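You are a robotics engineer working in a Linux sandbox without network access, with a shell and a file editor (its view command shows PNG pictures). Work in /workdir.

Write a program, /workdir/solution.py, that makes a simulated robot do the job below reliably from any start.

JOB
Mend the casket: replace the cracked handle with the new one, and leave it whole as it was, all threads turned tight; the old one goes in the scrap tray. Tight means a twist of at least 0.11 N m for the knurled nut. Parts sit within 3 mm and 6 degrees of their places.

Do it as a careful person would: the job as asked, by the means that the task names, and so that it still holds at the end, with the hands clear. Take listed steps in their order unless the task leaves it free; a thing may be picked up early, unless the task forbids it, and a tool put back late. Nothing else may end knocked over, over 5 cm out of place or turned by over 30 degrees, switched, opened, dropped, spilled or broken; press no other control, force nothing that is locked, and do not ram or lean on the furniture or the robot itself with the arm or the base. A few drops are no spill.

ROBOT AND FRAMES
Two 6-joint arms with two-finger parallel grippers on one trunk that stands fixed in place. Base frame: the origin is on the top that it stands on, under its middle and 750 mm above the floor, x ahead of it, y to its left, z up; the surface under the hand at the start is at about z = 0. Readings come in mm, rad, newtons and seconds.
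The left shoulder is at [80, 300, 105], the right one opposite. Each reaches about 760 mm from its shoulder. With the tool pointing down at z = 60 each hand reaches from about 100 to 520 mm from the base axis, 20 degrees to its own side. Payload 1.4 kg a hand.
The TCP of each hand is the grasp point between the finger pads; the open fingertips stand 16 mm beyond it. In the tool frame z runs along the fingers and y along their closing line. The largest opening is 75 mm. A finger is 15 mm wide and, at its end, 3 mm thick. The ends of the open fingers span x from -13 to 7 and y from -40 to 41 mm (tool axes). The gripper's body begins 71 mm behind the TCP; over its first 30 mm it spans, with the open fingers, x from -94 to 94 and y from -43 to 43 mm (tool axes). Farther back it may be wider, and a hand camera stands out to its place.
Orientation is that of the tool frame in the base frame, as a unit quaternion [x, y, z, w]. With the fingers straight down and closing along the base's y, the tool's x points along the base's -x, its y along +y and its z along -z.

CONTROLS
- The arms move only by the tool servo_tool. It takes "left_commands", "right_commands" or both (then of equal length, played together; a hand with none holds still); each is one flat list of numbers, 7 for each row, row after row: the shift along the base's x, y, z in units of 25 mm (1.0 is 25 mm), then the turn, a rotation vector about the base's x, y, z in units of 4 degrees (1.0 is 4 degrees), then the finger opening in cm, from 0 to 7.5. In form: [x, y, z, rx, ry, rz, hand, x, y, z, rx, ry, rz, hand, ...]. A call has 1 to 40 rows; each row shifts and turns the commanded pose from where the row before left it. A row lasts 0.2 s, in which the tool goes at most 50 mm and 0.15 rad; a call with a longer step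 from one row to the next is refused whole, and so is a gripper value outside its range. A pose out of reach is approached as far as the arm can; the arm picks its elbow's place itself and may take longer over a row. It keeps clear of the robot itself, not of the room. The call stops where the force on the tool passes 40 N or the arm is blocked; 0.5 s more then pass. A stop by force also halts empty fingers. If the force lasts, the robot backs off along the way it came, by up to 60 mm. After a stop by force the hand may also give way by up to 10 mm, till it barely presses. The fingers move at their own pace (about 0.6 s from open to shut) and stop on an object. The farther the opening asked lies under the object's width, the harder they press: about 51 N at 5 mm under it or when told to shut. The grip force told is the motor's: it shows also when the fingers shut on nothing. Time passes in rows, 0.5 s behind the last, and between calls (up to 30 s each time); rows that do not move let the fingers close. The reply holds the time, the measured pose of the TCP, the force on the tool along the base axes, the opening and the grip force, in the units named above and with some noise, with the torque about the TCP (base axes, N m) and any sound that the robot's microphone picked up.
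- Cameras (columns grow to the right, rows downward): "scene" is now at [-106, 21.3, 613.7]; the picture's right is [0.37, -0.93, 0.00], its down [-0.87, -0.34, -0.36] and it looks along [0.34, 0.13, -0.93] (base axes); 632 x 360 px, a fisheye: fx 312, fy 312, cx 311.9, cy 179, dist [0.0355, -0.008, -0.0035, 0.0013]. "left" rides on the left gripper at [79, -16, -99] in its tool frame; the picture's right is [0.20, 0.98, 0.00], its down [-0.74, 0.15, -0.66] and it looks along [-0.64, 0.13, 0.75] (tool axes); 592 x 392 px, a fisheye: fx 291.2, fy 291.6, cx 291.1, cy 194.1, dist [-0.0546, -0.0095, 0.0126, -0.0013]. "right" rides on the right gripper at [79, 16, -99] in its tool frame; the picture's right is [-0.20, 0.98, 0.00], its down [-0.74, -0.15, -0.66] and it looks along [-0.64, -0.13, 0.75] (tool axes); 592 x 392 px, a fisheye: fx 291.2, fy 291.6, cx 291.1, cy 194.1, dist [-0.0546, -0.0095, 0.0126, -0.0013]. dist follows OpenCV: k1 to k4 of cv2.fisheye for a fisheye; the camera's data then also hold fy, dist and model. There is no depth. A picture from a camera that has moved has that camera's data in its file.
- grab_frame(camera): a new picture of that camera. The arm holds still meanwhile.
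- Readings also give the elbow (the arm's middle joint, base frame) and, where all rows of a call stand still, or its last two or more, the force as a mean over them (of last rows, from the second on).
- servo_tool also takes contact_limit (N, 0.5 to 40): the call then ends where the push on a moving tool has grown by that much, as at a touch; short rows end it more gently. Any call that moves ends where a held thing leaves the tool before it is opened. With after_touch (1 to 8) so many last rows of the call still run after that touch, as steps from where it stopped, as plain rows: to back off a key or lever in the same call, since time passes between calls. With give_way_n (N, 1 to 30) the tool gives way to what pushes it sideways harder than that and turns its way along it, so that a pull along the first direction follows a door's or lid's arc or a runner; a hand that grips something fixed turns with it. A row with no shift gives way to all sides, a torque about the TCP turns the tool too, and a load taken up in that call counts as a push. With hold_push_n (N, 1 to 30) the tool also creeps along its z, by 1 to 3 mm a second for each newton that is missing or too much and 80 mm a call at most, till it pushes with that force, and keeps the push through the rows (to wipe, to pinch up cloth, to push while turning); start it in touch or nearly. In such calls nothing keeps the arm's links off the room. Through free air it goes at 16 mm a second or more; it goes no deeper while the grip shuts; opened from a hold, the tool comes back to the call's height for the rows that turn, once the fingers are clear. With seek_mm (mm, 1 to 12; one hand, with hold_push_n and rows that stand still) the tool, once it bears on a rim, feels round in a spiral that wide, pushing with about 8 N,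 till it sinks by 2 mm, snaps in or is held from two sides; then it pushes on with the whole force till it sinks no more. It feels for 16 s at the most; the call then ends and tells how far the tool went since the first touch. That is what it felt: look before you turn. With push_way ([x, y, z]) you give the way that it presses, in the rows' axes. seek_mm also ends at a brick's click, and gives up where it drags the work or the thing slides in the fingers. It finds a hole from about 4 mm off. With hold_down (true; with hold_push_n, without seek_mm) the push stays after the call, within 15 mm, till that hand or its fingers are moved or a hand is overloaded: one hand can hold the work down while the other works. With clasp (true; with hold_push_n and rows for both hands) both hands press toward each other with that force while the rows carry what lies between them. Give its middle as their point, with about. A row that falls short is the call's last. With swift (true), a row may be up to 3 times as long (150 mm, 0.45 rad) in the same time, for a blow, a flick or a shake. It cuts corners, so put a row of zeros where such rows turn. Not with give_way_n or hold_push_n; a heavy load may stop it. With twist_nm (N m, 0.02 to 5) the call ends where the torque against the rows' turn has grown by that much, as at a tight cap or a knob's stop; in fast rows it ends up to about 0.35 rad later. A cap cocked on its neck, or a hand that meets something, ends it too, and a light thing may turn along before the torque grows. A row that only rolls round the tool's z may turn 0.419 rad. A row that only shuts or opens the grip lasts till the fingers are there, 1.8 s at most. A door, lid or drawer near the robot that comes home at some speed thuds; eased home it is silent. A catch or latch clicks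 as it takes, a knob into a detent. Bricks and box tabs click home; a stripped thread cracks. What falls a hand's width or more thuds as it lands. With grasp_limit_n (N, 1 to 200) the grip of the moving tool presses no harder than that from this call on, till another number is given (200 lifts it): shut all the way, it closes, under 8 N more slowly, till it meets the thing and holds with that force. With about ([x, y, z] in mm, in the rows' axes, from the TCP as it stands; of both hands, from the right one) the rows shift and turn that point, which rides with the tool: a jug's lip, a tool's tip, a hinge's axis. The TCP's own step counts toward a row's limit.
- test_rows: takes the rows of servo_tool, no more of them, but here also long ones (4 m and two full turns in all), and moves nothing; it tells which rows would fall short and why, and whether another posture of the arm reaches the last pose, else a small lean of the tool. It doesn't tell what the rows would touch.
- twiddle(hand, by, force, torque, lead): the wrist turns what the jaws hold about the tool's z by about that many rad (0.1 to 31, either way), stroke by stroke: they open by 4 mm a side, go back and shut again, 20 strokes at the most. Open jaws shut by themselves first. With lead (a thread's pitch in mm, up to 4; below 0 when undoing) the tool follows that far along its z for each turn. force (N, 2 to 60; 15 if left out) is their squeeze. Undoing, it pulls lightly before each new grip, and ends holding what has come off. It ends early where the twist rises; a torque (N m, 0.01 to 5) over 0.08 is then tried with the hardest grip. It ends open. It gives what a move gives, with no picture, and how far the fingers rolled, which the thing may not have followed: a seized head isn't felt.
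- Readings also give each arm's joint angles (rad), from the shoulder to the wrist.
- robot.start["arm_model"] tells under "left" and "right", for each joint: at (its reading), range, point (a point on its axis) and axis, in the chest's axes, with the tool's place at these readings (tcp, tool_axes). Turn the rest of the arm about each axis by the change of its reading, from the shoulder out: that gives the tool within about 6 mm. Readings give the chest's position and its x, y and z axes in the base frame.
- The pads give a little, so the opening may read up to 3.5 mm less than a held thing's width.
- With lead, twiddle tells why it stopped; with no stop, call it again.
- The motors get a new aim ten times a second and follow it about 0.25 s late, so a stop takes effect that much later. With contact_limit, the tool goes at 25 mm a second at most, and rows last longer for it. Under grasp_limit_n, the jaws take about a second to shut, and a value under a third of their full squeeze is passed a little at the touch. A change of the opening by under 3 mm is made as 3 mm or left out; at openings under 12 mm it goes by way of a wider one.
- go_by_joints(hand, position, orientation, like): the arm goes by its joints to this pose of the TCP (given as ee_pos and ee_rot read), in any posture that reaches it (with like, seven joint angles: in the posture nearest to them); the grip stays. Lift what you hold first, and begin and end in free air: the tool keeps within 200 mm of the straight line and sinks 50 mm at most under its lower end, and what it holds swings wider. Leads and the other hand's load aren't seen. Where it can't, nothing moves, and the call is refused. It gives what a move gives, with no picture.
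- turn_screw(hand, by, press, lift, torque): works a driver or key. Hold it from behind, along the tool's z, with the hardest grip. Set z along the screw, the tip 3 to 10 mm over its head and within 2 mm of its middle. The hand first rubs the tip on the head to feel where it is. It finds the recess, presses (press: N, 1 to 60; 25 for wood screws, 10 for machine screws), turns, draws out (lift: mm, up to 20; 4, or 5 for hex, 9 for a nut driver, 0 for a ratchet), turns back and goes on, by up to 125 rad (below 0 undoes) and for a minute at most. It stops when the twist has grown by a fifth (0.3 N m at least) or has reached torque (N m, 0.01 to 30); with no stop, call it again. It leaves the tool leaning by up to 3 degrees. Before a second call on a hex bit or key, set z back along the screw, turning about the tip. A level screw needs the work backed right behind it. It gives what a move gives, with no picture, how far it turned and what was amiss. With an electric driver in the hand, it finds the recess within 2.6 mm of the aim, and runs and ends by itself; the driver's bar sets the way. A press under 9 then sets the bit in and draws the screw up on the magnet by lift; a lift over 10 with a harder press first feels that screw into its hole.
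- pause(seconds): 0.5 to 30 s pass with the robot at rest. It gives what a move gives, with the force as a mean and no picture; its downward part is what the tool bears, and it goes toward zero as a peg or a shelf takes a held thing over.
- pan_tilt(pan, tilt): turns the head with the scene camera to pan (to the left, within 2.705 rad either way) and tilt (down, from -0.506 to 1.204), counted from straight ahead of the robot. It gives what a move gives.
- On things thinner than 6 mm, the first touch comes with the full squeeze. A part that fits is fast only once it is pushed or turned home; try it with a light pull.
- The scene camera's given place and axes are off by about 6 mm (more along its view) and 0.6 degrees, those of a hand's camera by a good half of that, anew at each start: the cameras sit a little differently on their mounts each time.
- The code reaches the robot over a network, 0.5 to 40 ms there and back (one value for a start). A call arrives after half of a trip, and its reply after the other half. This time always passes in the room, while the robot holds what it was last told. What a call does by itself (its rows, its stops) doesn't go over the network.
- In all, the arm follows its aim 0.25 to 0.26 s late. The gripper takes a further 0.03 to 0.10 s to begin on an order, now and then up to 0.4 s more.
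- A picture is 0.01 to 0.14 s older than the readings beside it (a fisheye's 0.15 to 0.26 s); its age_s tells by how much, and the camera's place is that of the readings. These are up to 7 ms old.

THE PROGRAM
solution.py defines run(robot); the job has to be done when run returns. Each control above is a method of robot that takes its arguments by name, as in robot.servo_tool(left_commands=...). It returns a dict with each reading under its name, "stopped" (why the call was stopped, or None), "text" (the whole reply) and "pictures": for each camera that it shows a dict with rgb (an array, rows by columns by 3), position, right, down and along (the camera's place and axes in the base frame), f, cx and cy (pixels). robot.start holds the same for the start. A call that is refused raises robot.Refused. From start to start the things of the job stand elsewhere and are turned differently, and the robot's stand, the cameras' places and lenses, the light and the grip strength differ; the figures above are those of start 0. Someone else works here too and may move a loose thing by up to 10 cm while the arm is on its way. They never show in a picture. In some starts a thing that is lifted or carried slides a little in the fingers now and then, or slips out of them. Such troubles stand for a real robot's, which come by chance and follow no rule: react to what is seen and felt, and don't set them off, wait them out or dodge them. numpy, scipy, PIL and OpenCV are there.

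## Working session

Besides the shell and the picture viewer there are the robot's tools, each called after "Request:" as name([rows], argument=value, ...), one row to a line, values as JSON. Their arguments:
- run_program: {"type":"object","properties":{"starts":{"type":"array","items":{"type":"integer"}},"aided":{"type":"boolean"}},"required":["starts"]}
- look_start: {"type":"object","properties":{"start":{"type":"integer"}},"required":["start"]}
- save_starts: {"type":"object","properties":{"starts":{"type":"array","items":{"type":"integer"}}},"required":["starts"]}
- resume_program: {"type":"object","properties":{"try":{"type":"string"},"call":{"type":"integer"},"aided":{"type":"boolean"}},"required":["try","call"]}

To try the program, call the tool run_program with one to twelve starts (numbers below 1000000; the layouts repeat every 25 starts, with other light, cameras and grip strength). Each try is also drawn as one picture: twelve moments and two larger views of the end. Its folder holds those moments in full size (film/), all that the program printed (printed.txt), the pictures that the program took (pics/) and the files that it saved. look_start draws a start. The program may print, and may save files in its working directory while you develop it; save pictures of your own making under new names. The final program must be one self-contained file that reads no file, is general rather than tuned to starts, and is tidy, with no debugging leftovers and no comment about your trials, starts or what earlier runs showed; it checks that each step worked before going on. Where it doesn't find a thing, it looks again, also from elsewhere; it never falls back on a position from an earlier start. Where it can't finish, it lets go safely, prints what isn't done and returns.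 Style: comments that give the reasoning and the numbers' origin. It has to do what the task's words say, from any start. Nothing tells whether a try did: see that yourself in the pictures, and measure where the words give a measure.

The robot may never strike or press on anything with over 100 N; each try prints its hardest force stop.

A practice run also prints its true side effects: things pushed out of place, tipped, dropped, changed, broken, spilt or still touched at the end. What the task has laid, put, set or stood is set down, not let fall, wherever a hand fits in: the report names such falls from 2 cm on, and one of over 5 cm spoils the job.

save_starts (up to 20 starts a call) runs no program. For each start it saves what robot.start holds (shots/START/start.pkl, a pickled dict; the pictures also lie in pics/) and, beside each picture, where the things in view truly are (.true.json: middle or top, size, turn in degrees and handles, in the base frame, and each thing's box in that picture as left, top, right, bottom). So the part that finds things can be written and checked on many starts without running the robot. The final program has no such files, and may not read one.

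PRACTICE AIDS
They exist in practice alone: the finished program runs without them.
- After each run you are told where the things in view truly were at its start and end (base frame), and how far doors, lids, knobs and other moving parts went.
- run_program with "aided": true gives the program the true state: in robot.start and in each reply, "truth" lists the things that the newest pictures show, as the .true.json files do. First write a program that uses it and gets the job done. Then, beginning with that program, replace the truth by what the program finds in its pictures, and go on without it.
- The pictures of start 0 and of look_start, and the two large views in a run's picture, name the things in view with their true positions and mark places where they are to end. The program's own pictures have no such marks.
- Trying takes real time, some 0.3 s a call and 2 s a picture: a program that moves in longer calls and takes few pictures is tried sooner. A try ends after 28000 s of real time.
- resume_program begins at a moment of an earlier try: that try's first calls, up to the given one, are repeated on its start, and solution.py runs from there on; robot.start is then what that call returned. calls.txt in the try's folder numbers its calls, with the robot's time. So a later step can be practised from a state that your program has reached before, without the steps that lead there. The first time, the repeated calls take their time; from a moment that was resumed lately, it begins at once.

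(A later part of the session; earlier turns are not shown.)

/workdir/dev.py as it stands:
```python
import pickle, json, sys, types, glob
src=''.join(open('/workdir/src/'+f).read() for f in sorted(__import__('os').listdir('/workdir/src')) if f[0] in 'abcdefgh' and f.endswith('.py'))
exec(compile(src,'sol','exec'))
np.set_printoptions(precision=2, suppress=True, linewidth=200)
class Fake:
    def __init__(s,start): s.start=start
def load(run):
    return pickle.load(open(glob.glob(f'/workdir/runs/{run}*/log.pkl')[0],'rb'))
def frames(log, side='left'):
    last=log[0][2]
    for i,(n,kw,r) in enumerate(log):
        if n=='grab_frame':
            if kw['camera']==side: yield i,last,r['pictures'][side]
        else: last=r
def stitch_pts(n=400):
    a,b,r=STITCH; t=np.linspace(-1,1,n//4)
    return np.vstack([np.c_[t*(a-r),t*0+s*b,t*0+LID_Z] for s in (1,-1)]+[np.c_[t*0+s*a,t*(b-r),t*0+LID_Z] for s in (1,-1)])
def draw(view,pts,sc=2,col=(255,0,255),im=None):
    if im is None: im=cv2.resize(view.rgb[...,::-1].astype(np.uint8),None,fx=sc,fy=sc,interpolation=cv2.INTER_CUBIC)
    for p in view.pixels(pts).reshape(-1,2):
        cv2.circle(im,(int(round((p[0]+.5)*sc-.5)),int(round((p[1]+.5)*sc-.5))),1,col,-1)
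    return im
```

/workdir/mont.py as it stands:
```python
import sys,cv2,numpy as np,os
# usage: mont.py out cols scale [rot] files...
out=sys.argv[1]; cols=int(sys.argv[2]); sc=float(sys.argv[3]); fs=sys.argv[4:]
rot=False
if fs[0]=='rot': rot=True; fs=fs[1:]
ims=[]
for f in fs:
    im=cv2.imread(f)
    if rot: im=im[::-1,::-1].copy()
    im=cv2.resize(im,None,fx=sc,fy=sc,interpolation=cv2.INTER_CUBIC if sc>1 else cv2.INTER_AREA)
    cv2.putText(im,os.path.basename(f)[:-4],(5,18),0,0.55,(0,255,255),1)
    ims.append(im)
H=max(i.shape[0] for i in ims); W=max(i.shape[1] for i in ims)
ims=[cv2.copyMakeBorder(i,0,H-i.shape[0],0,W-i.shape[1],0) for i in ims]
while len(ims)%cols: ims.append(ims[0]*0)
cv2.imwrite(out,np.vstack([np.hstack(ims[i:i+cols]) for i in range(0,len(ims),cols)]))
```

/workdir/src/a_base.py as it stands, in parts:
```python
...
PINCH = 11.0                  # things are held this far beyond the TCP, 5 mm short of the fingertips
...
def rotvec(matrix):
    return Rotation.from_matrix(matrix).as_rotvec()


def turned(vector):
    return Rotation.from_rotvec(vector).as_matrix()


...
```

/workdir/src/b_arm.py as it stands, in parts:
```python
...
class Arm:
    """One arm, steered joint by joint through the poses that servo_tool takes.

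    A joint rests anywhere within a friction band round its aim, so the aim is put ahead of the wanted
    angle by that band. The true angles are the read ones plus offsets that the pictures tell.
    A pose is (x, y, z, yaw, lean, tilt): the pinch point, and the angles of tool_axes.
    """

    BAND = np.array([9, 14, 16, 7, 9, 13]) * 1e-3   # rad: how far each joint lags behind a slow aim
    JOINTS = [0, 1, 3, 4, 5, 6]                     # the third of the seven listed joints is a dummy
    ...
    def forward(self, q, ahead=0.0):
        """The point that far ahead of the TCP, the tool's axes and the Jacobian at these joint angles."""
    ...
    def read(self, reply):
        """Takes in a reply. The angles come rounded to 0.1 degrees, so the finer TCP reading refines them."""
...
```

```bash
cd /workdir && ls runs; ls runs/011_start0*; cat runs/011_start0*/dev.txt | cut -c1-260
```

```text
003_start0
004_start0
005_start0
006_start0
007_start0
008_start0
009_start0
010_start16
010_start3
010_start7
010_start9
011_start0
011_start10
011_start20
011_start3
011_start7
011_start9
calls.txt
dev.txt
film
film.png
log.pkl
pics
printed.txt
solution.py
state0.pkl
state1.pkl
state2.pkl
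state3.pkl
state4.pkl
    casket [211.   137.     1.47] 0.6362432837486267
    tray [259.   380.     0.07] 0.5885003805160522
    new handle [403.   131.     0.98] 0.973888635635376
8 t11 first (True, 737, 186, 20, 4) pinch [  9.2  -3.1 134.1] w 75.0 F [-3.   3.6 -3. ] Mz -0.06 cask [201.0, 122.0, 42.0] -92.0 0 cra[ 0 -1 79]-92/0
11 t15 first (True, 628, 93, 18, 2) pinch [  0.6   2.8 134.3] w 75.0 F [ 3.  -2.8  1.2] Mz 0.06 cask [201.0, 122.0, 42.0] -92.0 0 cra[ 0 -1 79]-92/0
== step 0 done at call 11
    sweep 0.0 -2.37869485440196 1.221305145598038
14 t22 over (True, 474, 106, 9, 3) pinch [ 81.3  -2.3 112.9] w 38.1 F [ 1.  -1.9  1.8] Mz -0.05 cask [201.0, 122.0, 42.0] -92.0 0 col[80 -1 71]-92/0 nut[80 -1 81]-92/0
17 t31 over (True, 590, 185, 8, 2) pinch [ 82.6   1.  111. ] w 38.1 F [ 3.2 -1.2  1.8] Mz 0.06 cask [201.0, 122.0, 42.0] -92.0 0 col[80 -1 71]-92/0 nut[80 -1 81]-92/0
    settle [-0.19  0.65 -0.31]
21 t39 stroke 0 None  pinch [81.2  0.8 84.2] w 23.6 F [ 1.4 -1.3  3.3] Mz -0.08 cask [201.0, 122.0, 42.0] -92.0 0 col[80 -1 71]-92/0 nut[80 -1 82]113/0
23 t40 turned (True, 532, 88, 8, 2) pinch [80.1  0.1 85. ] w 23.6 F [ 1.4 -2.3  2.1] Mz -0.07 cask [201.0, 122.0, 42.0] -92.0 0 col[80 -1 71]-92/0 nut[80 -1 82]114/0
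24 t49 stroke 1 None  pinch [78.8  1.5 83.8] w 23.8 F [ 2.5 -3.6 -0.8] Mz -0.08 cask [200.0, 122.0, 42.0] -92.0 0 col[80 -2 71]-92/0 nut[80 -2 83]-39/0
25 t57 stroke 2 None  pinch [79.7  1.1 84.1] w 24.0 F [ 3.  -3.2  1.4] Mz -0.08 cask [200.0, 122.0, 42.0] -92.0 0 col[80 -2 71]-92/0 nut[80 -2 83]168/0
26 t65 stroke 3 None  pinch [79.2  1.8 85.9] w 24.1 F [ 2.1 -2.2  0.1] Mz -0.07 cask [200.0, 122.0, 42.0] -92.0 0 col[80 -1 71]-92/0 nut[80 -1 84]13/0
27 t73 stroke 4 None  pinch [79.4  1.8 86.5] w 24.1 F [ 2.1 -3.1  1.6] Mz -0.03 cask [200.0, 123.0, 42.0] -92.0 0 col[80 -1 71]-92/0 nut[80 -1 84]-142/0
29 t74 turned (True, 514, 71, 11, 3) pinch [78.7  0.3 86.6] w 24.1 F [ 1.8 -2.7  1.9] Mz -0.09 cask [200.0, 123.0, 42.0] -92.0 0 col[80 -1 71]-92/0 nut[80 -1 84]-141/0
30 t83 stroke 5 None  pinch [78.9  0.8 86.9] w 24.0 F [ 2.4 -3.4  0.9] Mz -0.07 cask [200.0, 123.0, 42.0] -92.0 0 col[80 -1 71]-92/0 nut[80 -1 85]62/0
31 t91 stroke 6 None  pinch [79.4  0.8 87.7] w 23.8 F [ 2.5 -2.2  2.4] Mz -0.04 cask [200.0, 123.0, 42.0] -92.0 0 col[80 -1 71]-92/0 nut[80 -1 85]-95/0
32 t99 stroke 7 None  pinch [79.1  1.  88.1] w 23.8 F [ 2.4 -3.7  1.9] Mz -0.06 cask [200.0, 123.0, 42.0] -92.0 0 col[80 -1 71]-92/0 nut[80 -1 86]112/0
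33 t107 stroke 8 None  pinch [78.9  0.8 88.6] w 24.0 F [ 2.6 -2.3  0.5] Mz -0.04 cask [200.0, 123.0, 42.0] -92.0 0 col[80 -1 71]-92/0 nut[80 -1 87]-41/0
35 t108 turned (True, 515, 65, 12, 1) pinch [77.9  0.6 88.4] w 24.0 F [ 3.7 -1.8  1.3] Mz -0.09 cask [200.0, 123.0, 42.0] -92.0 0 col[80 -1 71]-92/0 nut[80 -1 87]-40/0
36 t117 stroke 9 None  pinch [78.1  0.9 89.1] w 24.0 F [ 2.9 -3.4  0. ] Mz -0.07 cask [200.0, 124.0, 42.0] -92.0 0 col[79 -1 71]-92/0 nut[80 -1 87]166/0
37 t125 stroke 10 None  pinch [78.8  0.6 91.1] w 24.1 F [ 1.6 -3.   1.9] Mz -0.05 cask [200.0, 124.0, 42.0] -92.0 0 col[79 -1 71]-92/0 nut[80 -1 88]12/0
40 t133 free (True, 629, 166, 4, 0) pinch [80.6  1.2 90.3] w 24.1 F [-3.9  1.8 -0.6] Mz -0.07 cask [200.0, 124.0, 42.0] -92.0 0 col[79 -1 71]-92/0 nut[79 -1 87]117/0
43 t135 lifted nut (True, 654, 166, 13, 2) pinch [79.9 -1.3 97.3] w 24.1 F [-0.1  1.7 -3.2] Mz -0.05 cask [200.0, 124.0, 42.0] -92.0 0 col[79 -1 71]-92/0 nut[79 -4 94]117/0
46 t139 above (True, 540, 137, 2, 5) pinch [51.3 38.7 73.6] w 24.1 F [ 0.  -0.5  1.5] Mz -0.02 cask [200.0, 124.0, 42.0] -92.0 0 col[79 -1 71]-92/0 nut[50 36 71]116/1
50 t142 put (True, 531, 132, 7, 1) pinch [51.  38.7 71.5] w 37.1 F [0.2 0.2 0.3] Mz 0.0 cask [200.0, 124.0, 42.0] -92.0 0 col[79 -1 71]-92/0 nut[50 36 69]117/0
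== step 1 done at call 51
54 t146 over (True, 598, 172, 10, 2) pinch [ 79.8   0.2 113. ] w 37.1 F [-4.5  1.4 -2.9] Mz 0.03 cask [200.0, 124.0, 42.0] -92.0 0 col[79 -1 71]-92/0
    settle [-0.15  0.34 -0.88]
62 t154 at collar (True, 642, 205, 6, 1) pinch [80.2 -1.1 74.1] w 37.1 F [ 3.3 -1.4  1.3] Mz -0.05 cask [200.0, 124.0, 42.0] -92.0 0 col[79 -1 71]-92/0
65 t157 shut (True, 619, 200, 8, 0) pinch [80.1 -0.9 74.2] w 25.7 F [ 1.  -0.9 -0.5] Mz -0.03 cask [200.0, 124.0, 42.0] -92.0 0 col[80 -2 71]-92/0
68 t159 lifted collar (True, 601, 181, 9, 1) pinch [79.5  0.2 96.4] w 25.7 F [ 0.6 -0.3 -3.3] Mz 0.08 cask [200.0, 124.0, 42.0] -92.0 0 col[79  0 93]-92/1
71 t163 above (True, 607, 174, 19, 1) pinch [ 50.9 -38.5  72.9] w 25.7 F [0.5 0.5 2.3] Mz -0.03 cask [200.0, 124.0, 42.0] -92.0 0 col[ 51 -39  70]-92/1
75 t166 put (True, 593, 177, 24, 1) pinch [ 50.8 -38.4  67.8] w 36.6 F [-0.2 -0.3  1.8] Mz -0.04 cask [200.0, 124.0, 42.0] -92.0 0 col[ 51 -39  66]-93/0
== step 2 done at call 76
    sweep 0.0 -2.8565187826443603 0.7434812173556378
79 t173 over (True, 521, 181, 0, 3) pinch [-77.3   1.7 109.9] w 36.6 F [ 2.9 -2.6  1.6] Mz -0.04 cask [200.0, 124.0, 42.0] -92.0 0 col[-80  -2  71]-92/0 nut[-80  -2  81]-92/0
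82 t181 over (True, 675, 207, 19, 2) pinch [-77.7   1.7 108.9] w 36.6 F [ 1.3 -4.7  2.9] Mz 0.06 cask [200.0, 124.0, 42.0] -92.0 0 col[-80  -2  71]-92/0 nut[-80  -2  81]-92/0
85 t183 over (True, 659, 211, 20, 3) pinch [-78.5  -1.2 111.6] w 36.6 F [-1.6 -1.2 -2.4] Mz -0.05 cask [200.0, 124.0, 42.0] -92.0 0 col[-80  -2  71]-92/0 nut[-80  -2  81]-92/0
    settle [-1.26 -0.79  0.74]
92 t195 stroke 0 None  pinch [-81.3   2.2  81.6] w 23.6 F [ 1.1 -4.9  0.2] Mz -0.1 cask [200.0, 124.0, 42.0] -91.0 0 col[-80  -1  71]-91/0 nut[-80  -1  82]115/0
94 t196 turned (True, 596, 212, 10, 3) pinch [-81.7   1.9  82.8] w 23.6 F [ 1.1 -5.2  0.4] Mz -0.1 cask [200.0, 124.0, 42.0] -91.0 0 col[-80  -1  71]-91/0 nut[-80  -1  82]115/0
95 t204 stroke 1 None  pinch [-79.7   0.5  81.4] w 23.8 F [ 2.  -5.6 -0.4] Mz -0.06 cask [201.0, 124.0, 42.0] -91.0 0 col[-80   0  71]-91/0 nut[-80   0  83]-39/0
96 t213 stroke 2 None  pinch [-80.6   0.7  83.4] w 24.0 F [ 2.2 -4.4  0. ] Mz -0.06 cask [201.0, 123.0, 42.0] -91.0 0 col[-79   0  71]-91/0 nut[-80   0  83]167/0
97 t221 stroke 3 None  pinch [-81.1   0.9  83.6] w 24.1 F [ 1.7 -4.2  0.4] Mz -0.05 cask [201.0, 123.0, 42.0] -91.0 0 col[-80  -1  71]-91/0 nut[-80  -1  84]12/0
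98 t229 stroke 4 None  pinch [-80.   -0.4  84.3] w 24.0 F [ 2.  -4.5  1.5] Mz -0.07 cask [201.0, 123.0, 42.0] -91.0 0 col[-80  -1  71]-91/0 nut[-80  -1  84]-145/0
100 t230 turned (True, 599, 204, 2, 1) pinch [-79.9   0.2  84.6] w 24.0 F [ 2.3 -4.3  2. ] Mz -0.09 cask [201.0, 123.0, 42.0] -91.0 0 col[-80  -1  71]-91/0 nut[-80  -1  84]-143/0
101 t238 stroke 5 None  pinch [-80.3  -0.5  83.6] w 23.6 F [ 3.1 -4.7  1. ] Mz -0.09 cask [202.0, 123.0, 42.0] -91.0 0 col[-80  -1  71]-91/0 nut[-80  -1  85]59/0
102 t246 stroke 6 None  pinch [-79.9  -1.1  84.1] w 23.6 F [ 1.  -4.   0.3] Mz -0.08 cask [202.0, 123.0, 42.0] -91.0 0 col[-80  -1  71]-91/0 nut[-80  -1  85]-94/0
103 t255 stroke 7 None  pinch [-79.8  -1.   85.4] w 23.6 F [ 1.7 -3.7 -0.2] Mz -0.06 cask [202.0, 123.0, 42.0] -91.0 0 col[-80  -1  71]-91/0 nut[-80  -1  86]113/0
104 t263 stroke 8 None  pinch [-79.7  -1.   85.5] w 23.8 F [ 2.5 -4.2  1. ] Mz -0.08 cask [202.0, 123.0, 42.0] -91.0 0 col[-80  -1  71]-91/0 nut[-80  -1  87]-40/0
106 t264 turned (True, 589, 210, 2, 1) pinch [-79.6  -0.1  85.3] w 23.8 F [ 2.4 -3.9  0.9] Mz -0.13 cask [202.0, 123.0, 42.0] -91.0 0 col[-80  -1  71]-91/0 nut[-80  -1  87]-38/0
107 t272 stroke 9 None  pinch [-80.3   0.5  85.9] w 24.1 F [ 1.4 -5.4  0.6] Mz -0.05 cask [202.0, 123.0, 42.0] -91.0 0 col[-80  -1  71]-91/0 nut[-80  -1  87]166/0
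108 t280 stroke 10 None  pinch [-79.9   0.2  87.8] w 24.1 F [ 1.9 -4.4  0.9] Mz -0.06 cask [202.0, 123.0, 42.0] -91.0 0 col[-80  -1  71]-91/0 nut[-80  -1  89]12/1
111 t288 free (True, 586, 101, 16, 1) pinch [-80.4  -0.2  89. ] w 24.1 F [-2.8  3.8 -2.4] Mz -0.06 cask [202.0, 123.0, 42.0] -91.0 0 col[-80  -1  71]-91/0 nut[-80  -1  91]118/1
114 t290 lifted nut (True, 563, 88, 13, 6) pinch [-81.1   0.3  96.7] w 24.1 F [-0.5  2.6 -3.2] Mz 0.05 cask [202.0, 123.0, 42.0] -91.0 0 col[-80  -1  71]-91/0 nut[-81   0  98]117/1
117 t294 above (True, 641, 163, 22, 5) pinch [-49.3  42.5  71.8] w 24.1 F [1.7 0.5 1.4] Mz -0.04 cask [202.0, 123.0, 42.0] -91.0 0 nut[-49  41  73]117/1
121 t297 put (True, 564, 154, 23, 1) pinch [-49.7  40.9  68.4] w 37.1 F [ 0.5 -3.   1.5] Mz 0.05 cask [202.0, 123.0, 42.0] -91.0 0 nut[-50  41  69]117/0
== step 3 done at call 122
125 t301 over (True, 592, 205, 15, 2) pinch [-80.2  -1.3 112.9] w 37.1 F [-3.3  5.3 -3.3] Mz -0.03 cask [202.0, 123.0, 42.0] -91.0 0 col[-80  -1  71]-91/0
    settle [0.42 0.23 0.68]
131 t306 at collar (True, 641, 177, 11, 2) pinch [-79.5  -0.4  72.5] w 37.1 F [ 1.3 -1.3  0.8] Mz -0.08 cask [202.0, 123.0, 42.0] -91.0 0 col[-80  -1  71]-91/0
134 t309 shut (True, 626, 180, 18, 1) pinch [-79.3  -0.5  72.6] w 25.8 F [ 0.7 -1.   0. ] Mz -0.07 cask [202.0, 123.0, 42.0] -91.0 0 col[-79  -1  71]-92/0
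137 t312 lifted collar (True, 556, 142, 14, 1) pinch [-80.5  -1.2  92.8] w 25.8 F [ 0.3  0.3 -3.1] Mz 0.08 cask [202.0, 123.0, 42.0] -91.0 0 col[-81  -2  91]-92/0
140 t315 above (True, 595, 189, 28, 1) pinch [-49.  -41.4  72.8] w 25.8 F [ 0.4 -0.4  2.7] Mz 0.04 cask [202.0, 123.0, 42.0] -91.0 0 col[-49 -43  71]-92/0
144 t319 put (True, 650, 173, 33, 3) pinch [-50.4 -39.5  68.3] w 36.7 F [ 1.1 -0.3  2.4] Mz -0.02 cask [202.0, 123.0, 42.0] -91.0 0 col[-50 -42  66]-92/0
== step 4 done at call 145
    plan -1.603342481246497 0.069813170079773 0.0 0
148 t323 over (True, 402, 29, 23, 2) pinch [  2.    1.8 114.1] w 36.7 F [ 3.1 -3.2  2.9] Mz 0.06 cask [202.0, 123.0, 42.0] -91.0 0 cra[ 0 -1 80]-91/0
154 t329 old handle (True, 452, 4, 12, 1) pinch [-0.3  0.7 88.6] w 18.4 F [ 1.5 -2.3  0.4] Mz 0.12 cask [202.0, 123.0, 42.0] -91.0 0 cra[ 0 -1 80]-91/1
157 t332 old lifted (True, 377, 6, 25, 4) pinch [  0.    1.3 119. ] w 18.4 F [-1.1  0.1 -3.8] Mz -0.06 cask [202.0, 123.0, 42.0] -91.0 0 cra[  1   0 110]-91/1
    None 0.49946361780166626
Traceback (most recent call last):
  File "solution.py", line 1009, in run
    f(*args); dump(job, k)
    ~^^^^^^^
  File "solution.py", line 889, in scrap
    tray, level, share = fit_tray(view, arm, tray)
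                         ~~~~~~~~^^^^^^^^^^^^^^^^^
  File "solution.py", line 635, in fit_tray
    shown = straight & uncovered(view, arm, place(frame, rim))
                                            ~~~~~^^^^^^^^^^^^
  File "solution.py", line 45, in place
    return np.asarray(points, float) @ spin(UP, frame[2]).T + [frame[0], frame[1], 0]
                                                ~~~~~^^^
TypeError: 'NoneType' object is not subscriptable
real 260.9515540599823 cpu 10.315251501
```

```bash
cd /workdir && ls runs/011_start0/pics | tr '\n' ' '; python3 mont.py pics/m1.png 3 1 $(ls runs/011_start0/pics/*left.png | sed -n '2,13p')
```

```text
000_left.json 000_left.png 000_right.json 000_right.png 000_scene.json 000_scene.png 006_scene.json 006_scene.png 009_left.json 009_left.png 013_left.json 013_left.png 017_left.json 017_left.png 021_left.json 021_left.png 028_left.json 028_left.png 038_left.json 038_left.png 048_left.json 048_left.png 056_left.json 056_left.png 059_left.json 059_left.png 062_left.json 062_left.png 067_left.json 067_left.png 071_left.json 071_left.png 080_left.json 080_left.png 084_left.json 084_left.png 087_left.json 087_left.png 090_left.json 090_left.png 095_left.json 095_left.png 099_left.json 099_left.png 103_left.json 103_left.png 106_left.json 106_left.png 116_left.json 116_left.png 124_left.json 124_left.png 132_left.json 132_left.png 138_left.json 138_left.png 141_left.json 141_left.png 144_left.json 144_left.png 149_left.json 149_left.png 153_left.json 153_left.png 159_left.json 159_left.png 162_left.json 162_left.png 166_left.json 166_left.png 169_left.json 169_left.png 173_left.json 173_left.png 177_left.json 177_left.png 184_left.json 184_left.png 187_left.json 187_left.png 190_left.json 190_left.png 
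```

View /workdir/pics/m1.png

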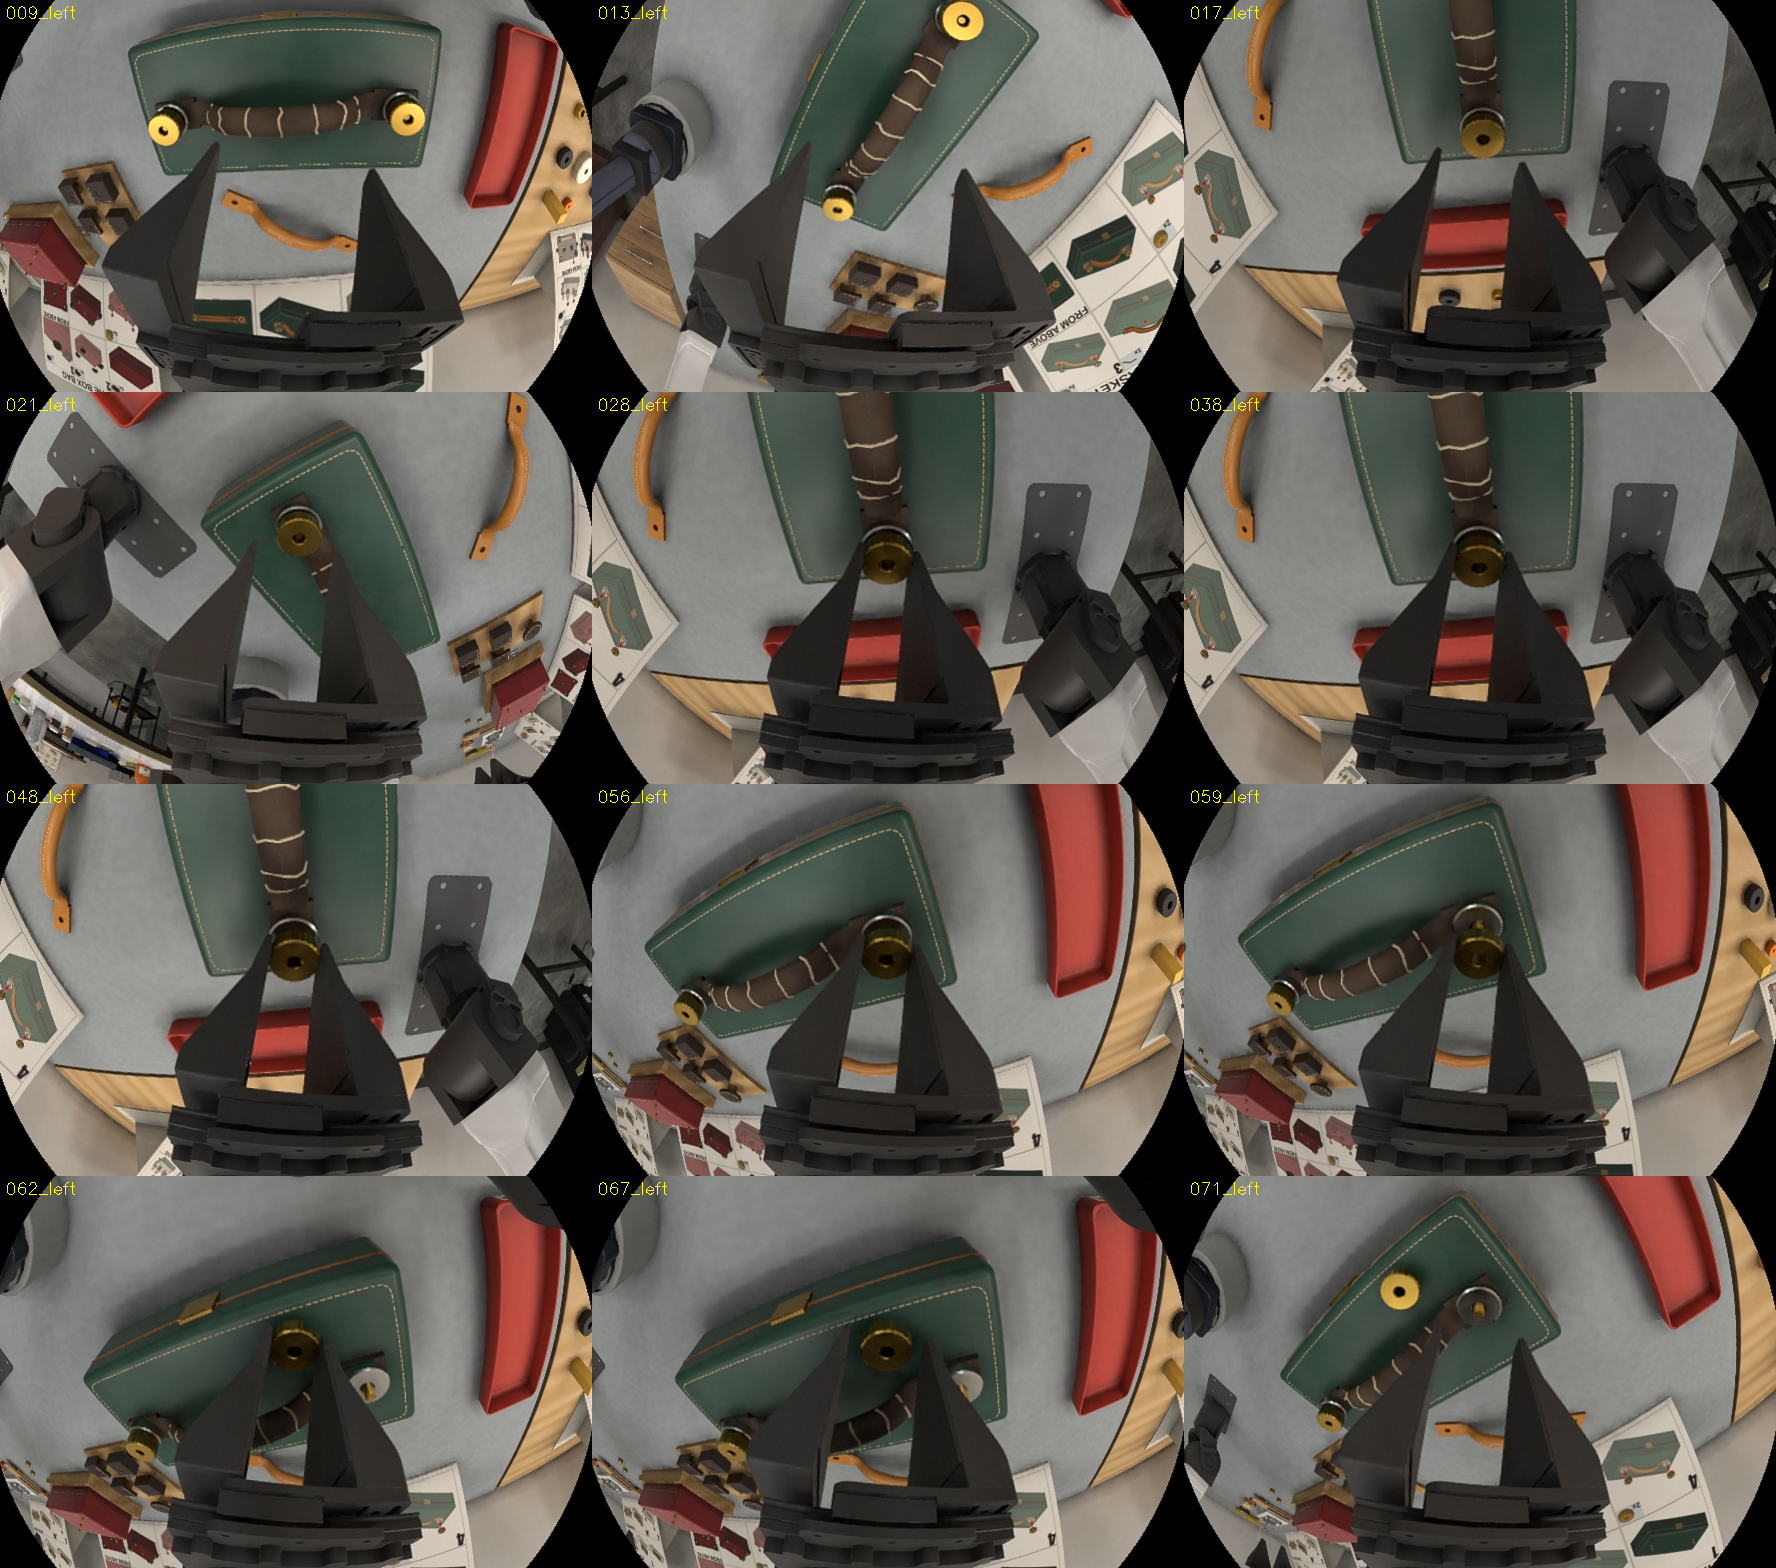

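```bash
cd /workdir && cat > an16.py <<'EOF'
from dev import *
def replay(run):
    log=load(run); st=log[0][2]; a=Arm(Fake(st),'left')
    aim=a.q.copy(); pos,ax,_=a.forward(aim); out=[]
    for i,(n,kw,r) in enumerate(log[1:],1):
        if n=='servo_tool' and 'left_commands' in kw:
            rows=np.array(kw['left_commands']).reshape(-1,7); aims=[aim.copy()]
            for row in rows:
                pos=pos+row[:3]*25; ax=turned(np.radians(row[3:6]*4))@ax
                for _ in range(10):
                    p,A,J=a.forward(aim); aim=aim+np.linalg.solve(J,np.r_[pos-p,rotvec(ax@A.T)])
                aims.append(aim.copy())
            q0=a.q.copy(); a.read(r)
            nxt=log[i+1] if i+1<len(log) else None
            q2=None
            if nxt and nxt[0]=='pause':
                q1=a.q.copy(); a.read(nxt[2]); q2=a.q.copy(); a.read(r)
            out.append(dict(i=i,aims=np.array(aims),q0=q0,q=a.q.copy(),q2=q2,w=a.width,swift=kw.get('swift'),p=a.forward(a.q,PINCH)[0],F=a.force,stopped=r['stopped']))
    return a,out
if __name__=='__main__':
    np.set_printoptions(precision=1,suppress=True,linewidth=220)
    for run in sys.argv[1:]:
        a,out=replay(run)
        for o in out:
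            print(o['i'],len(o['aims'])-1,'S' if o['swift'] else ' ','p',o['p'].round(),'w',round(o['w']),'dq',((o['q']-o['q0'])*1e3).round(),'lag',((o['aims'][-1]-o['q'])*1e3).round(), 'later' ,None if o['q2'] is None else ((o['q2']-o['q'])*1e3).round())
EOF
python3 an16.py 011_start20 | sed 's/\. / /g;s/\.]/]/g;s/  */ /g'
```

```text
1 8 p [289 411 171] w 75 dq [-458 -498 316 -17 16 -14] lag [ -7 -16 20 -13 6 -12] later None
6 11 p [228 85 132] w 75 dq [1288 215 -57 36 -5 434] lag [ 5 19 -32 20 -9 9] later [-0 2 -7 4 0 -0]
9 11 p [226 75 135] w 75 dq [ 137 17 -36 2 -39 -853] lag [ 6 -15 -17 10 -9 -24] later [ 1 -0 -0 -0 -1 -10]
12 25 p [225 155 118] w 38 dq [-491 -420 482 -68 -1 2020] lag [ -8 -11 18 3 8 23] later [-1 0 1 1 1 15]
15 1 p [229 158 116] w 38 dq [-13 9 2 -3 7 20] lag [-5 18 14 -9 13 16] later [-2 4 0 0 0 0]
18 34 p [226 158 112] w 38 dq [ 416 6 -1 -10 4 -3176] lag [ 8 -17 18 12 -7 -22] later [ 1 -1 5 -0 0 -16]
21 5 p [222 159 84] w 38 dq [ 5 -3 111 -101 -8 -13] lag [ 6 -12 13 -13 -7 11] later None
22 2 p [223 157 84] w 38 dq [ 2 -0 0 -10 3 -0] lag [ 5 -11 12 -12 8 10] later None
23 20 S p [230 158 86] w 24 dq [-418 9 -3 -2 8 3160] lag [ -3 -19 12 14 -19 44] later [-0 -2 2 3 -0 26]
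26 35 S p [229 156 86] w 24 dq [ 3 -4 5 -4 -6 6] lag [ -4 -16 9 20 -5 43] later None
27 35 S p [229 157 86] w 24 dq [ 1 0 -2 1 3 -6] lag [ -5 -16 9 21 10 49] later None
28 35 S p [229 157 87] w 24 dq [ 3 2 -5 6 3 2] lag [ -8 -18 12 17 6 47] later None
29 35 S p [229 157 87] w 24 dq [-3 2 -0 0 -3 -3] lag [ -5 -20 10 19 10 50] later [ 0 -2 2 1 -0 22]
32 35 S p [229 156 88] w 24 dq [ 2 3 -7 10 -1 23] lag [ -9 -21 13 13 14 25] later None
33 35 S p [229 155 87] w 24 dq [ -4 -1 4 -8 -8 -21] lag [ -5 -20 7 24 4 46] later None
34 35 S p [230 157 90] w 24 dq [-2 -6 -6 7 7 -1] lag [ -3 -14 11 19 -2 47] later None
35 35 S p [230 157 89] w 24 dq [ 3 7 -1 1 2 3] lag [ -6 -21 10 21 13 44] later [ 0 -1 0 5 0 29]
38 36 S p [230 157 89] w 24 dq [-2 2 -2 1 -2 -8] lag [ -7 -22 9 21 -2 49] later None
39 35 S p [230 157 91] w 24 dq [ 3 -10 -2 6 5 25] lag [-11 -12 9 17 12 23] later None
40 28 S p [226 158 89] w 24 dq [ 202 194 -165 -20 -3 -1607] lag [ -8 12 -22 -2 14 35] later [-3 0 -0 -0 0 18]
43 3 p [228 155 97] w 24 dq [ 2 -1 -32 21 -1 14] lag [ 6 -17 -17 17 10 -12] later [ 0 0 -1 5 0 0]
46 9 p [182 127 75] w 24 dq [200 -16 106 -72 -1 193] lag [ 4 18 6 -13 10 11] later [-0 3 -0 -6 1 1]
49 3 p [184 127 71] w 24 dq [ -5 4 12 -20 -2 1] lag [ -6 15 11 -17 -9 14] later None
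50 1 p [184 125 70] w 37 dq [-1 3 1 -5 -5 0] lag [ -5 12 10 -12 -4 13] later [0 1 0 1 0 0]
53 4 p [188 122 112] w 37 dq [ -4 -17 -153 148 0 1] lag [ -7 -18 -21 24 -5 15] later None
54 3 p [227 157 110] w 37 dq [-201 22 -13 7 2 -178] lag [ -2 7 -25 17 -7 -11] later [ 0 -0 -0 -1 0 -4]
57 6 p [223 158 73] w 37 dq [ 9 9 142 -143 3 -4] lag [ 6 16 5 -10 9 -7] later None
58 2 p [225 159 73] w 37 dq [-7 2 -2 0 -0 -2] lag [ -4 15 -22 -12 7 -5] later None
59 2 p [227 155 74] w 37 dq [ 7 3 -12 -2 -0 2] lag [ 4 8 -19 -14 7 10] later None
60 2 p [227 156 75] w 37 dq [-0 -2 0 1 1 -0] lag [ 5 9 -13 6 11 11] later [ 0 0 -0 -0 -0 0]
63 1 p [227 156 75] w 26 dq [ 2 1 -1 2 3 -0] lag [ 3 8 -12 5 9 11] later [-0 0 -1 0 -1 -0]
66 5 p [226 155 95] w 26 dq [ 2 -14 -67 76 -0 0] lag [ 8 -15 -24 17 9 15] later [ 1 -0 -1 3 1 0]
69 9 p [267 131 73] w 26 dq [ -24 200 -124 -62 -3 -21] lag [ -0 11 13 -13 -7 -3] later [-0 1 -0 -2 -0 -0]
72 3 p [266 129 69] w 26 dq [ 7 4 12 -17 -0 3] lag [ 7 13 18 -20 -10 18] later None
73 1 p [266 129 68] w 36 dq [ 0 1 6 -8 -2 3] lag [ 7 12 12 -12 -8 15] later [0 0 0 0 0 0]
76 5 p [268 124 110] w 36 dq [ 6 -10 -160 160 -1 6] lag [ 7 -20 -18 17 -8 14] later None
77 15 p [231 -5 114] w 36 dq [ 242 95 -117 21 -4 1661] lag [ 8 15 -24 16 -4 36] later [ 0 -0 -0 1 -0 15]
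80 1 p [233 -5 115] w 36 dq [-7 -1 -4 3 -0 20] lag [ -8 -17 -22 14 -3 13] later [-0 -2 1 -2 1 -0]
83 34 p [230 2 112] w 36 dq [ 251 3 -6 17 -1 -3338] lag [ 8 -22 15 -18 -3 -19] later [ 0 -1 2 -2 -0 -12]
86 1 p [228 -0 115] w 36 dq [ 8 -7 -0 -4 2 -10] lag [ 6 -19 -17 -14 9 14] later [-1 -3 0 -0 -0 -1]
89 5 p [231 1 88] w 36 dq [ -10 2 103 -109 -0 0] lag [ -3 11 18 -19 10 13] later None
90 2 p [231 -1 87] w 36 dq [ 4 1 4 -12 -0 1] lag [ 9 -14 15 -16 7 14] later None
91 2 p [231 -2 87] w 36 dq [ 1 -1 -0 -0 -0 1] lag [ 10 -15 -15 -5 7 10] later None
92 2 p [232 -3 89] w 36 dq [-1 -1 -6 1 0 -1] lag [ 9 -16 -11 -6 7 10] later None
93 2 p [231 -3 89] w 36 dq [ 1 0 -1 1 -2 -0] lag [ 6 -11 -10 8 -9 11] later None
94 2 p [231 -1 87] w 36 dq [-1 -0 7 -2 3 -1] lag [ 7 -11 11 -6 7 11] later None
95 20 S p [234 -5 90] w 24 dq [-256 8 -6 0 -4 3312] lag [ -6 -23 18 -5 12 48] later [-0 -3 5 -0 -1 28]
98 35 S p [235 -5 84] w 25 dq [ -3 4 20 -17 -3 28] lag [ -8 -23 0 13 14 22] later None
99 35 S p [236 -5 87] w 24 dq [ -5 9 -22 17 -7 -33] lag [ -3 -32 20 -2 4 56] later None
100 35 S p [236 -5 87] w 24 dq [-0 -8 10 -7 1 31] lag [ -3 -24 8 7 3 25] later None
101 35 S p [235 -6 87] w 24 dq [ 3 1 -0 -4 -3 -16] lag [ -6 -25 6 13 6 41] later [-0 -0 0 3 0 17]
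104 35 S p [236 -6 89] w 24 dq [ -3 10 -21 20 1 -12] lag [ -5 -32 20 -2 7 54] later None
105 35 S p [237 -5 89] w 24 dq [-3 -4 4 -4 2 5] lag [ -2 -28 14 5 4 49] later None
106 35 S p [237 -6 90] w 24 dq [ 1 -0 -4 2 -0 -6] lag [ -3 -28 16 4 5 55] later None
107 35 S p [237 -6 89] w 24 dq [-1 -1 6 -2 -0 32] lag [ -2 -28 8 8 5 23] later [ 0 -1 1 -0 0 2]
110 35 S p [238 -6 92] w 24 dq [ -4 -0 -11 8 -5 -10] lag [ -3 -24 12 4 8 30] later None
111 35 S p [239 -6 92] w 24 dq [ 1 -1 1 1 5 7] lag [ -4 -23 9 6 3 23] later None
112 28 S p [235 -2 90] w 24 dq [ 127 198 -273 81 -1 -1696] lag [ -4 11 -29 14 5 46] later [-2 1 -1 1 1 22]
115 4 p [234 -2 91] w 24 dq [ 3 18 -31 31 10 27] lag [ 9 -7 -34 19 16 21] later [-1 2 -5 5 1 -0]
118 9 p [194 20 84] w 24 dq [ 64 -205 304 -148 2 70] lag [ 9 19 29 -8 13 18] later [ 0 1 2 -4 -0 0]
121 5 p [195 20 83] w 24 dq [-2 -0 4 -6 -0 -1] lag [ 11 21 41 -21 14 18] later None
122 1 p [193 16 81] w 37 dq [ 4 1 5 -18 -13 2] lag [ 7 20 36 -3 26 16] later [ 0 0 0 -0 0 -0]
125 4 p [177 24 109] w 37 dq [ 50 22 -126 184 20 -42] lag [ 15 12 -16 19 14 1] later None
126 3 p [219 -5 110] w 37 dq [ -73 173 -246 67 2 1] lag [ -1 22 -21 21 12 15] later [-0 3 -6 12 0 -0]
129 1 p [212 -4 111] w 37 dq [16 5 -6 20 1 -6] lag [ 9 13 26 8 12 -11] later [ 4 1 -1 3 0 -3]
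132 7 p [212 1 75] w 37 dq [ -7 -1 147 -129 -1 -2] lag [ -1 13 34 -31 12 16] later None
133 2 p [211 0 75] w 37 dq [ 5 -9 10 -9 -0 2] lag [ 10 -4 42 -30 16 19] later None
134 2 p [210 0 75] w 37 dq [ 2 -1 4 -4 2 -0] lag [ 11 20 40 -27 19 21] later None
135 2 p [210 -0 74] w 37 dq [-0 1 -0 -1 0 -0] lag [ 7 27 40 -26 21 24] later None
136 2 p [211 0 74] w 37 dq [-1 0 0 -0 -0 1] lag [ 8 34 39 -26 22 26] later None
137 2 p [210 0 74] w 37 dq [ 1 -1 1 -1 0 1] lag [ 7 39 38 -25 22 26] later [ 0 0 0 -0 -0 0]
140 1 p [208 -1 74] w 25 dq [ 1 1 -1 1 -10 10] lag [ 5 38 39 -26 33 16] later [ 1 -0 0 -0 1 0]
143 5 p [212 -4 97] w 25 dq [ -2 2 -95 79 9 -2] lag [ 7 12 -9 13 12 16] later [ 0 2 -1 3 2 0]
146 9 p [251 33 71] w 25 dq [-136 -11 123 -81 3 -142] lag [ 1 6 15 -19 8 3] later [-1 1 2 -6 -0 -1]
149 3 p [251 31 71] w 25 dq [ 10 -9 12 -16 7 -24] lag [ 16 -22 22 -19 14 3] later None
150 1 p [251 31 71] w 37 dq [ 0 -1 2 -2 5 0] lag [ 15 -21 21 -17 10 3] later [ 1 -1 1 -0 1 -1]
153 4 p [250 27 111] w 37 dq [ 11 -6 -153 146 -0 -2] lag [ 10 -25 -11 12 10 17] later None
154 6 p [211 83 113] w 37 dq [ 72 -282 360 -61 -1 -445] lag [ 21 -26 16 -15 10 -2] later [ 1 -1 2 -5 -0 -11]
157 1 p [212 81 114] w 37 dq [ 0 -8 1 -10 -1 -10] lag [ 18 -21 -22 -11 15 26] later [ 1 0 -2 -0 -0 0]
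160 4 p [211 81 89] w 37 dq [ 2 1 97 -100 1 2] lag [ 13 -21 14 -16 12 21] later None
161 2 p [211 78 90] w 37 dq [ 3 -6 -0 -10 -0 6] lag [ 15 -22 -15 -14 15 23] later None
162 2 p [211 78 91] w 37 dq [ 2 0 -3 4 2 -1] lag [ 15 -11 -13 4 17 26] later None
163 1 p [211 78 91] w 18 dq [ 0 1 -2 1 1 3] lag [ 14 -12 -11 3 16 23] later [ 0 1 -1 0 -0 0]
166 7 p [212 73 120] w 18 dq [ -2 -12 -103 92 -21 -25] lag [ 14 -24 -13 9 -7 3] later [ 0 -0 -1 2 -1 0]
169 15 p [212 255 120] w 18 dq [-809 -491 423 -17 16 677] lag [ 7 -16 30 75 -5 50] later [-4 -0 1 -1 -0 2]
```

```bash
cd /workdir && python3 mont.py pics/m1.png 3 1 runs/011_start0/pics/{177,184,187,190}_left.png $(ls runs/011_start9/pics/*left.png | tail -1) $(ls runs/011_start10/pics/*left.png | tail -1); tail -n 12 runs/011_start{9,10}/dev.txt | cut -c1-200
```

```text
==> runs/011_start9/dev.txt <==
    ~^^^^^^^
  File "solution.py", line 889, in scrap
    tray, level, share = fit_tray(view, arm, tray)
                         ~~~~~~~~^^^^^^^^^^^^^^^^^
  File "solution.py", line 635, in fit_tray
    shown = straight & uncovered(view, arm, place(frame, rim))
                                            ~~~~~^^^^^^^^^^^^
  File "solution.py", line 45, in place
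    return np.asarray(points, float) @ spin(UP, frame[2]).T + [frame[0], frame[1], 0]
                                                ~~~~~^^^
TypeError: 'NoneType' object is not subscriptable
real 300.7167055606842 cpu 11.962229193

==> runs/011_start10/dev.txt <==
    ~^^^^^^^
  File "solution.py", line 889, in scrap
    tray, level, share = fit_tray(view, arm, tray)
                         ~~~~~~~~^^^^^^^^^^^^^^^^^
  File "solution.py", line 635, in fit_tray
    shown = straight & uncovered(view, arm, place(frame, rim))
                                            ~~~~~^^^^^^^^^^^^
  File "solution.py", line 45, in place
    return np.asarray(points, float) @ spin(UP, frame[2]).T + [frame[0], frame[1], 0]
                                                ~~~~~^^^
TypeError: 'NoneType' object is not subscriptable
real 265.77818393707275 cpu 10.181922258
```

View /workdir/pics/m1.png

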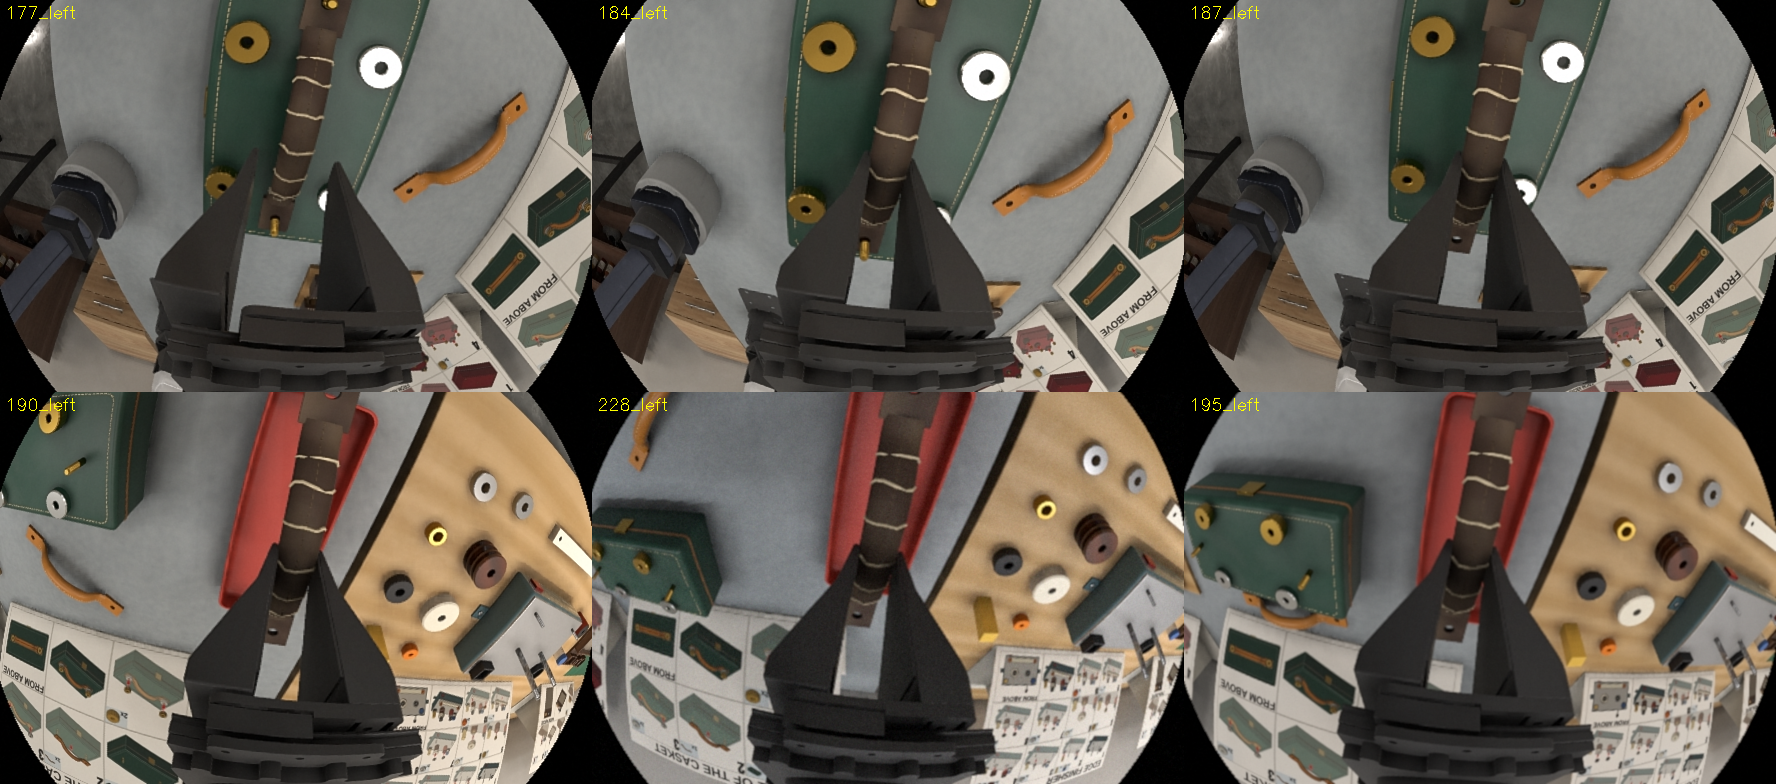

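```bash
cd /workdir && python3 - <<'EOF'
from dev import *
log=load('011_start0'); a=Arm(Fake(log[0][2]),'left')
print(a.points,a.hinges,a.zero_pos,a.zero_axes,a.low,a.high,a.zero,sep='\n')
for n,kw,r in log[20:23]:
    print(n,{k:v for k,v in kw.items() if 'comm' not in k}); print(r['text'][:900])
EOF
cat runs/011_start0/printed.txt | tail -20; cat runs/011_start0/calls.txt | head -5
```

```text
[[ 60.  300.   64.2]
 [ 80.  299.8 105.1]
 [190.2 298.8 345. ]
 [442.1 296.6 357.4]
 [481.3 296.3 283.2]
 [441.6 296.2 248.1]]
[[ 0.    0.   -1.  ]
 [ 0.01  1.    0.  ]
 [ 0.01  1.    0.  ]
 [ 0.01  1.    0.  ]
 [ 1.   -0.01 -0.  ]
 [ 0.    0.01  1.  ]]
[396.9 294.4 117.3]
[[-1.   -0.01 -0.  ]
 [-0.01  1.   -0.01]
 [ 0.   -0.01 -1.  ]]
[-2.58 -1.54  0.03 -1.54  0.03 -2.06]
[3.02 2.06 3.05 1.54 3.11 2.06]
[0.01 0.43 1.33 1.38 1.56 0.02]
servo_tool {}
time_s: 34.1
left_ee_pos: [211.7, 205.2, 96.0]
left_ee_rot: [0.932, 0.362, 0.008, -0.014]
left_ft_force: [1.4, 1.3, -3.0]
left_moment: [-0.05, -0.02, -0.06]
left_gripper_width: 38.1
left_grip_force: 0.1
left_joint angles: [0.831, -0.365, 0.0, 2.241, 1.288, 1.595, -1.571]
left_elbow: [10.0, 355.0, 351.9]
right_ee_pos: [283.7, -408.5, 179.8]
right_ee_rot: [0.22, 0.971, -0.024, 0.09]
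right_ft_force: [2.3, 0.7, 1.9]
right_moment: [0.07, 0.03, 0.0]
right_gripper_width: 75.0
right_grip_force: 0.2
right_joint angles: [-0.447, -0.072, 0.0, 1.66, 1.367, 1.578, -0.002]
right_elbow: [61.0, -299.9, 368.0]
left joints allow a turn about the tool's z of: [0.349, -4.014]
chest position: [0.0, 0.0, 105.1]
chest axes: [[1.0, 0.0, 0.0], [0.0, 1.0, 0.0], [0.0, 0.0, 1.0]]
head pan, tilt: [0.002, 1.201]
servo_tool {'grasp_limit_n': 20, 'swift': True}
time_s: 39.4
left_ee_pos: [206.2, 205.8, 94.8]
left_ee_rot: [-0.558, 0.829, 0.017, 0.003]
left_ft_force: [1.4, -1.3, 3.3]
left_moment: [-0.07, -0.1, -0.08]
left_gripper_width: 23.6
left_grip_force: 17.9
left_joint angles: [0.342, -0.368, 0.0, 2.239, 1.293, 1.597, 1.529]
left_elbow: [-10.9, 325.0, 351.1]
right_ee_pos: [283.6, -408.6, 179.9]
right_ee_rot: [0.22, 0.971, -0.024, 0.09]
right_ft_force: [3.4, -0.2, 2.0]
right_moment: [0.04, 0.03, -0.04]
right_gripper_width: 75.0
right_grip_force: 0.0
right_joint angles: [-0.447, -0.073, 0.0, 1.662, 1.367, 1.578, -0.002]
right_elbow: [61.0, -299.9, 368.0]
left joints allow a turn about the tool's z of: [4.014, -0.349]
chest position: [0.0, 0.0, 105.1]
chest axes: [[1.0, 0.0, 0.0], [0.0, 1.0, 0.0], [0.0, 0.0, 1.0]]
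head pan, tilt: [0.002, 1.201]
pause {'seconds': 0.5}
time_s: 40.4
left_ee_pos: [206.2, 205.9, 94.8]
left_ee_rot: [-0.565, 0.825, 0.018, 0.003]
left_ft_force: [1.4, -2.3, 2.1]
left_mean force: [2.12, -1.85, 2.33]
left_moment: [0.03, -0.14, -0.07]
left_gripper_width: 23.6
left_grip_force: 17.7
left_joint angles: [0.342, -0.368, 0.0, 2.241, 1.297, 1.597, 1.545]
left_elbow: [-10.9, 325.0, 351.1]
right_ee_pos: [283.6, -408.7, 179.9]
right_ee_rot: [0.22, 0.971, -0.024, 0.09]
right_ft_force: [1.4, -0.9, 1.7]
right_mean force: [2.66, -0.27, 1.69]
right_moment: [0.07, 0.04, -0.03]
right_gripper_width: 75.0
right_grip_force: 0.1
right_joint angles: [-0.447, -0.073, 0.0, 1.662, 1.367, 1.578, -0.002]
right_elbow: [61.0, -299.9, 368.0]
chest position: [0.0, 0.0, 105.1]
chest axes: [[1.0, 0.0, 0.0], [0.0, 1.0, 0.0], [0.0, 0.0, 1.0]]
head pan, tilt: [0.002, 1.201]
                                                ~~~~~^^^
TypeError: 'NoneType' object is not subscriptable
real 260.9515540599823 cpu 10.315251501

1 2.6 s servo_tool
2 4.8 s servo_tool
3 6.0 s pan_tilt
4 7.1 s pause
5 7.1 s grab_frame
```

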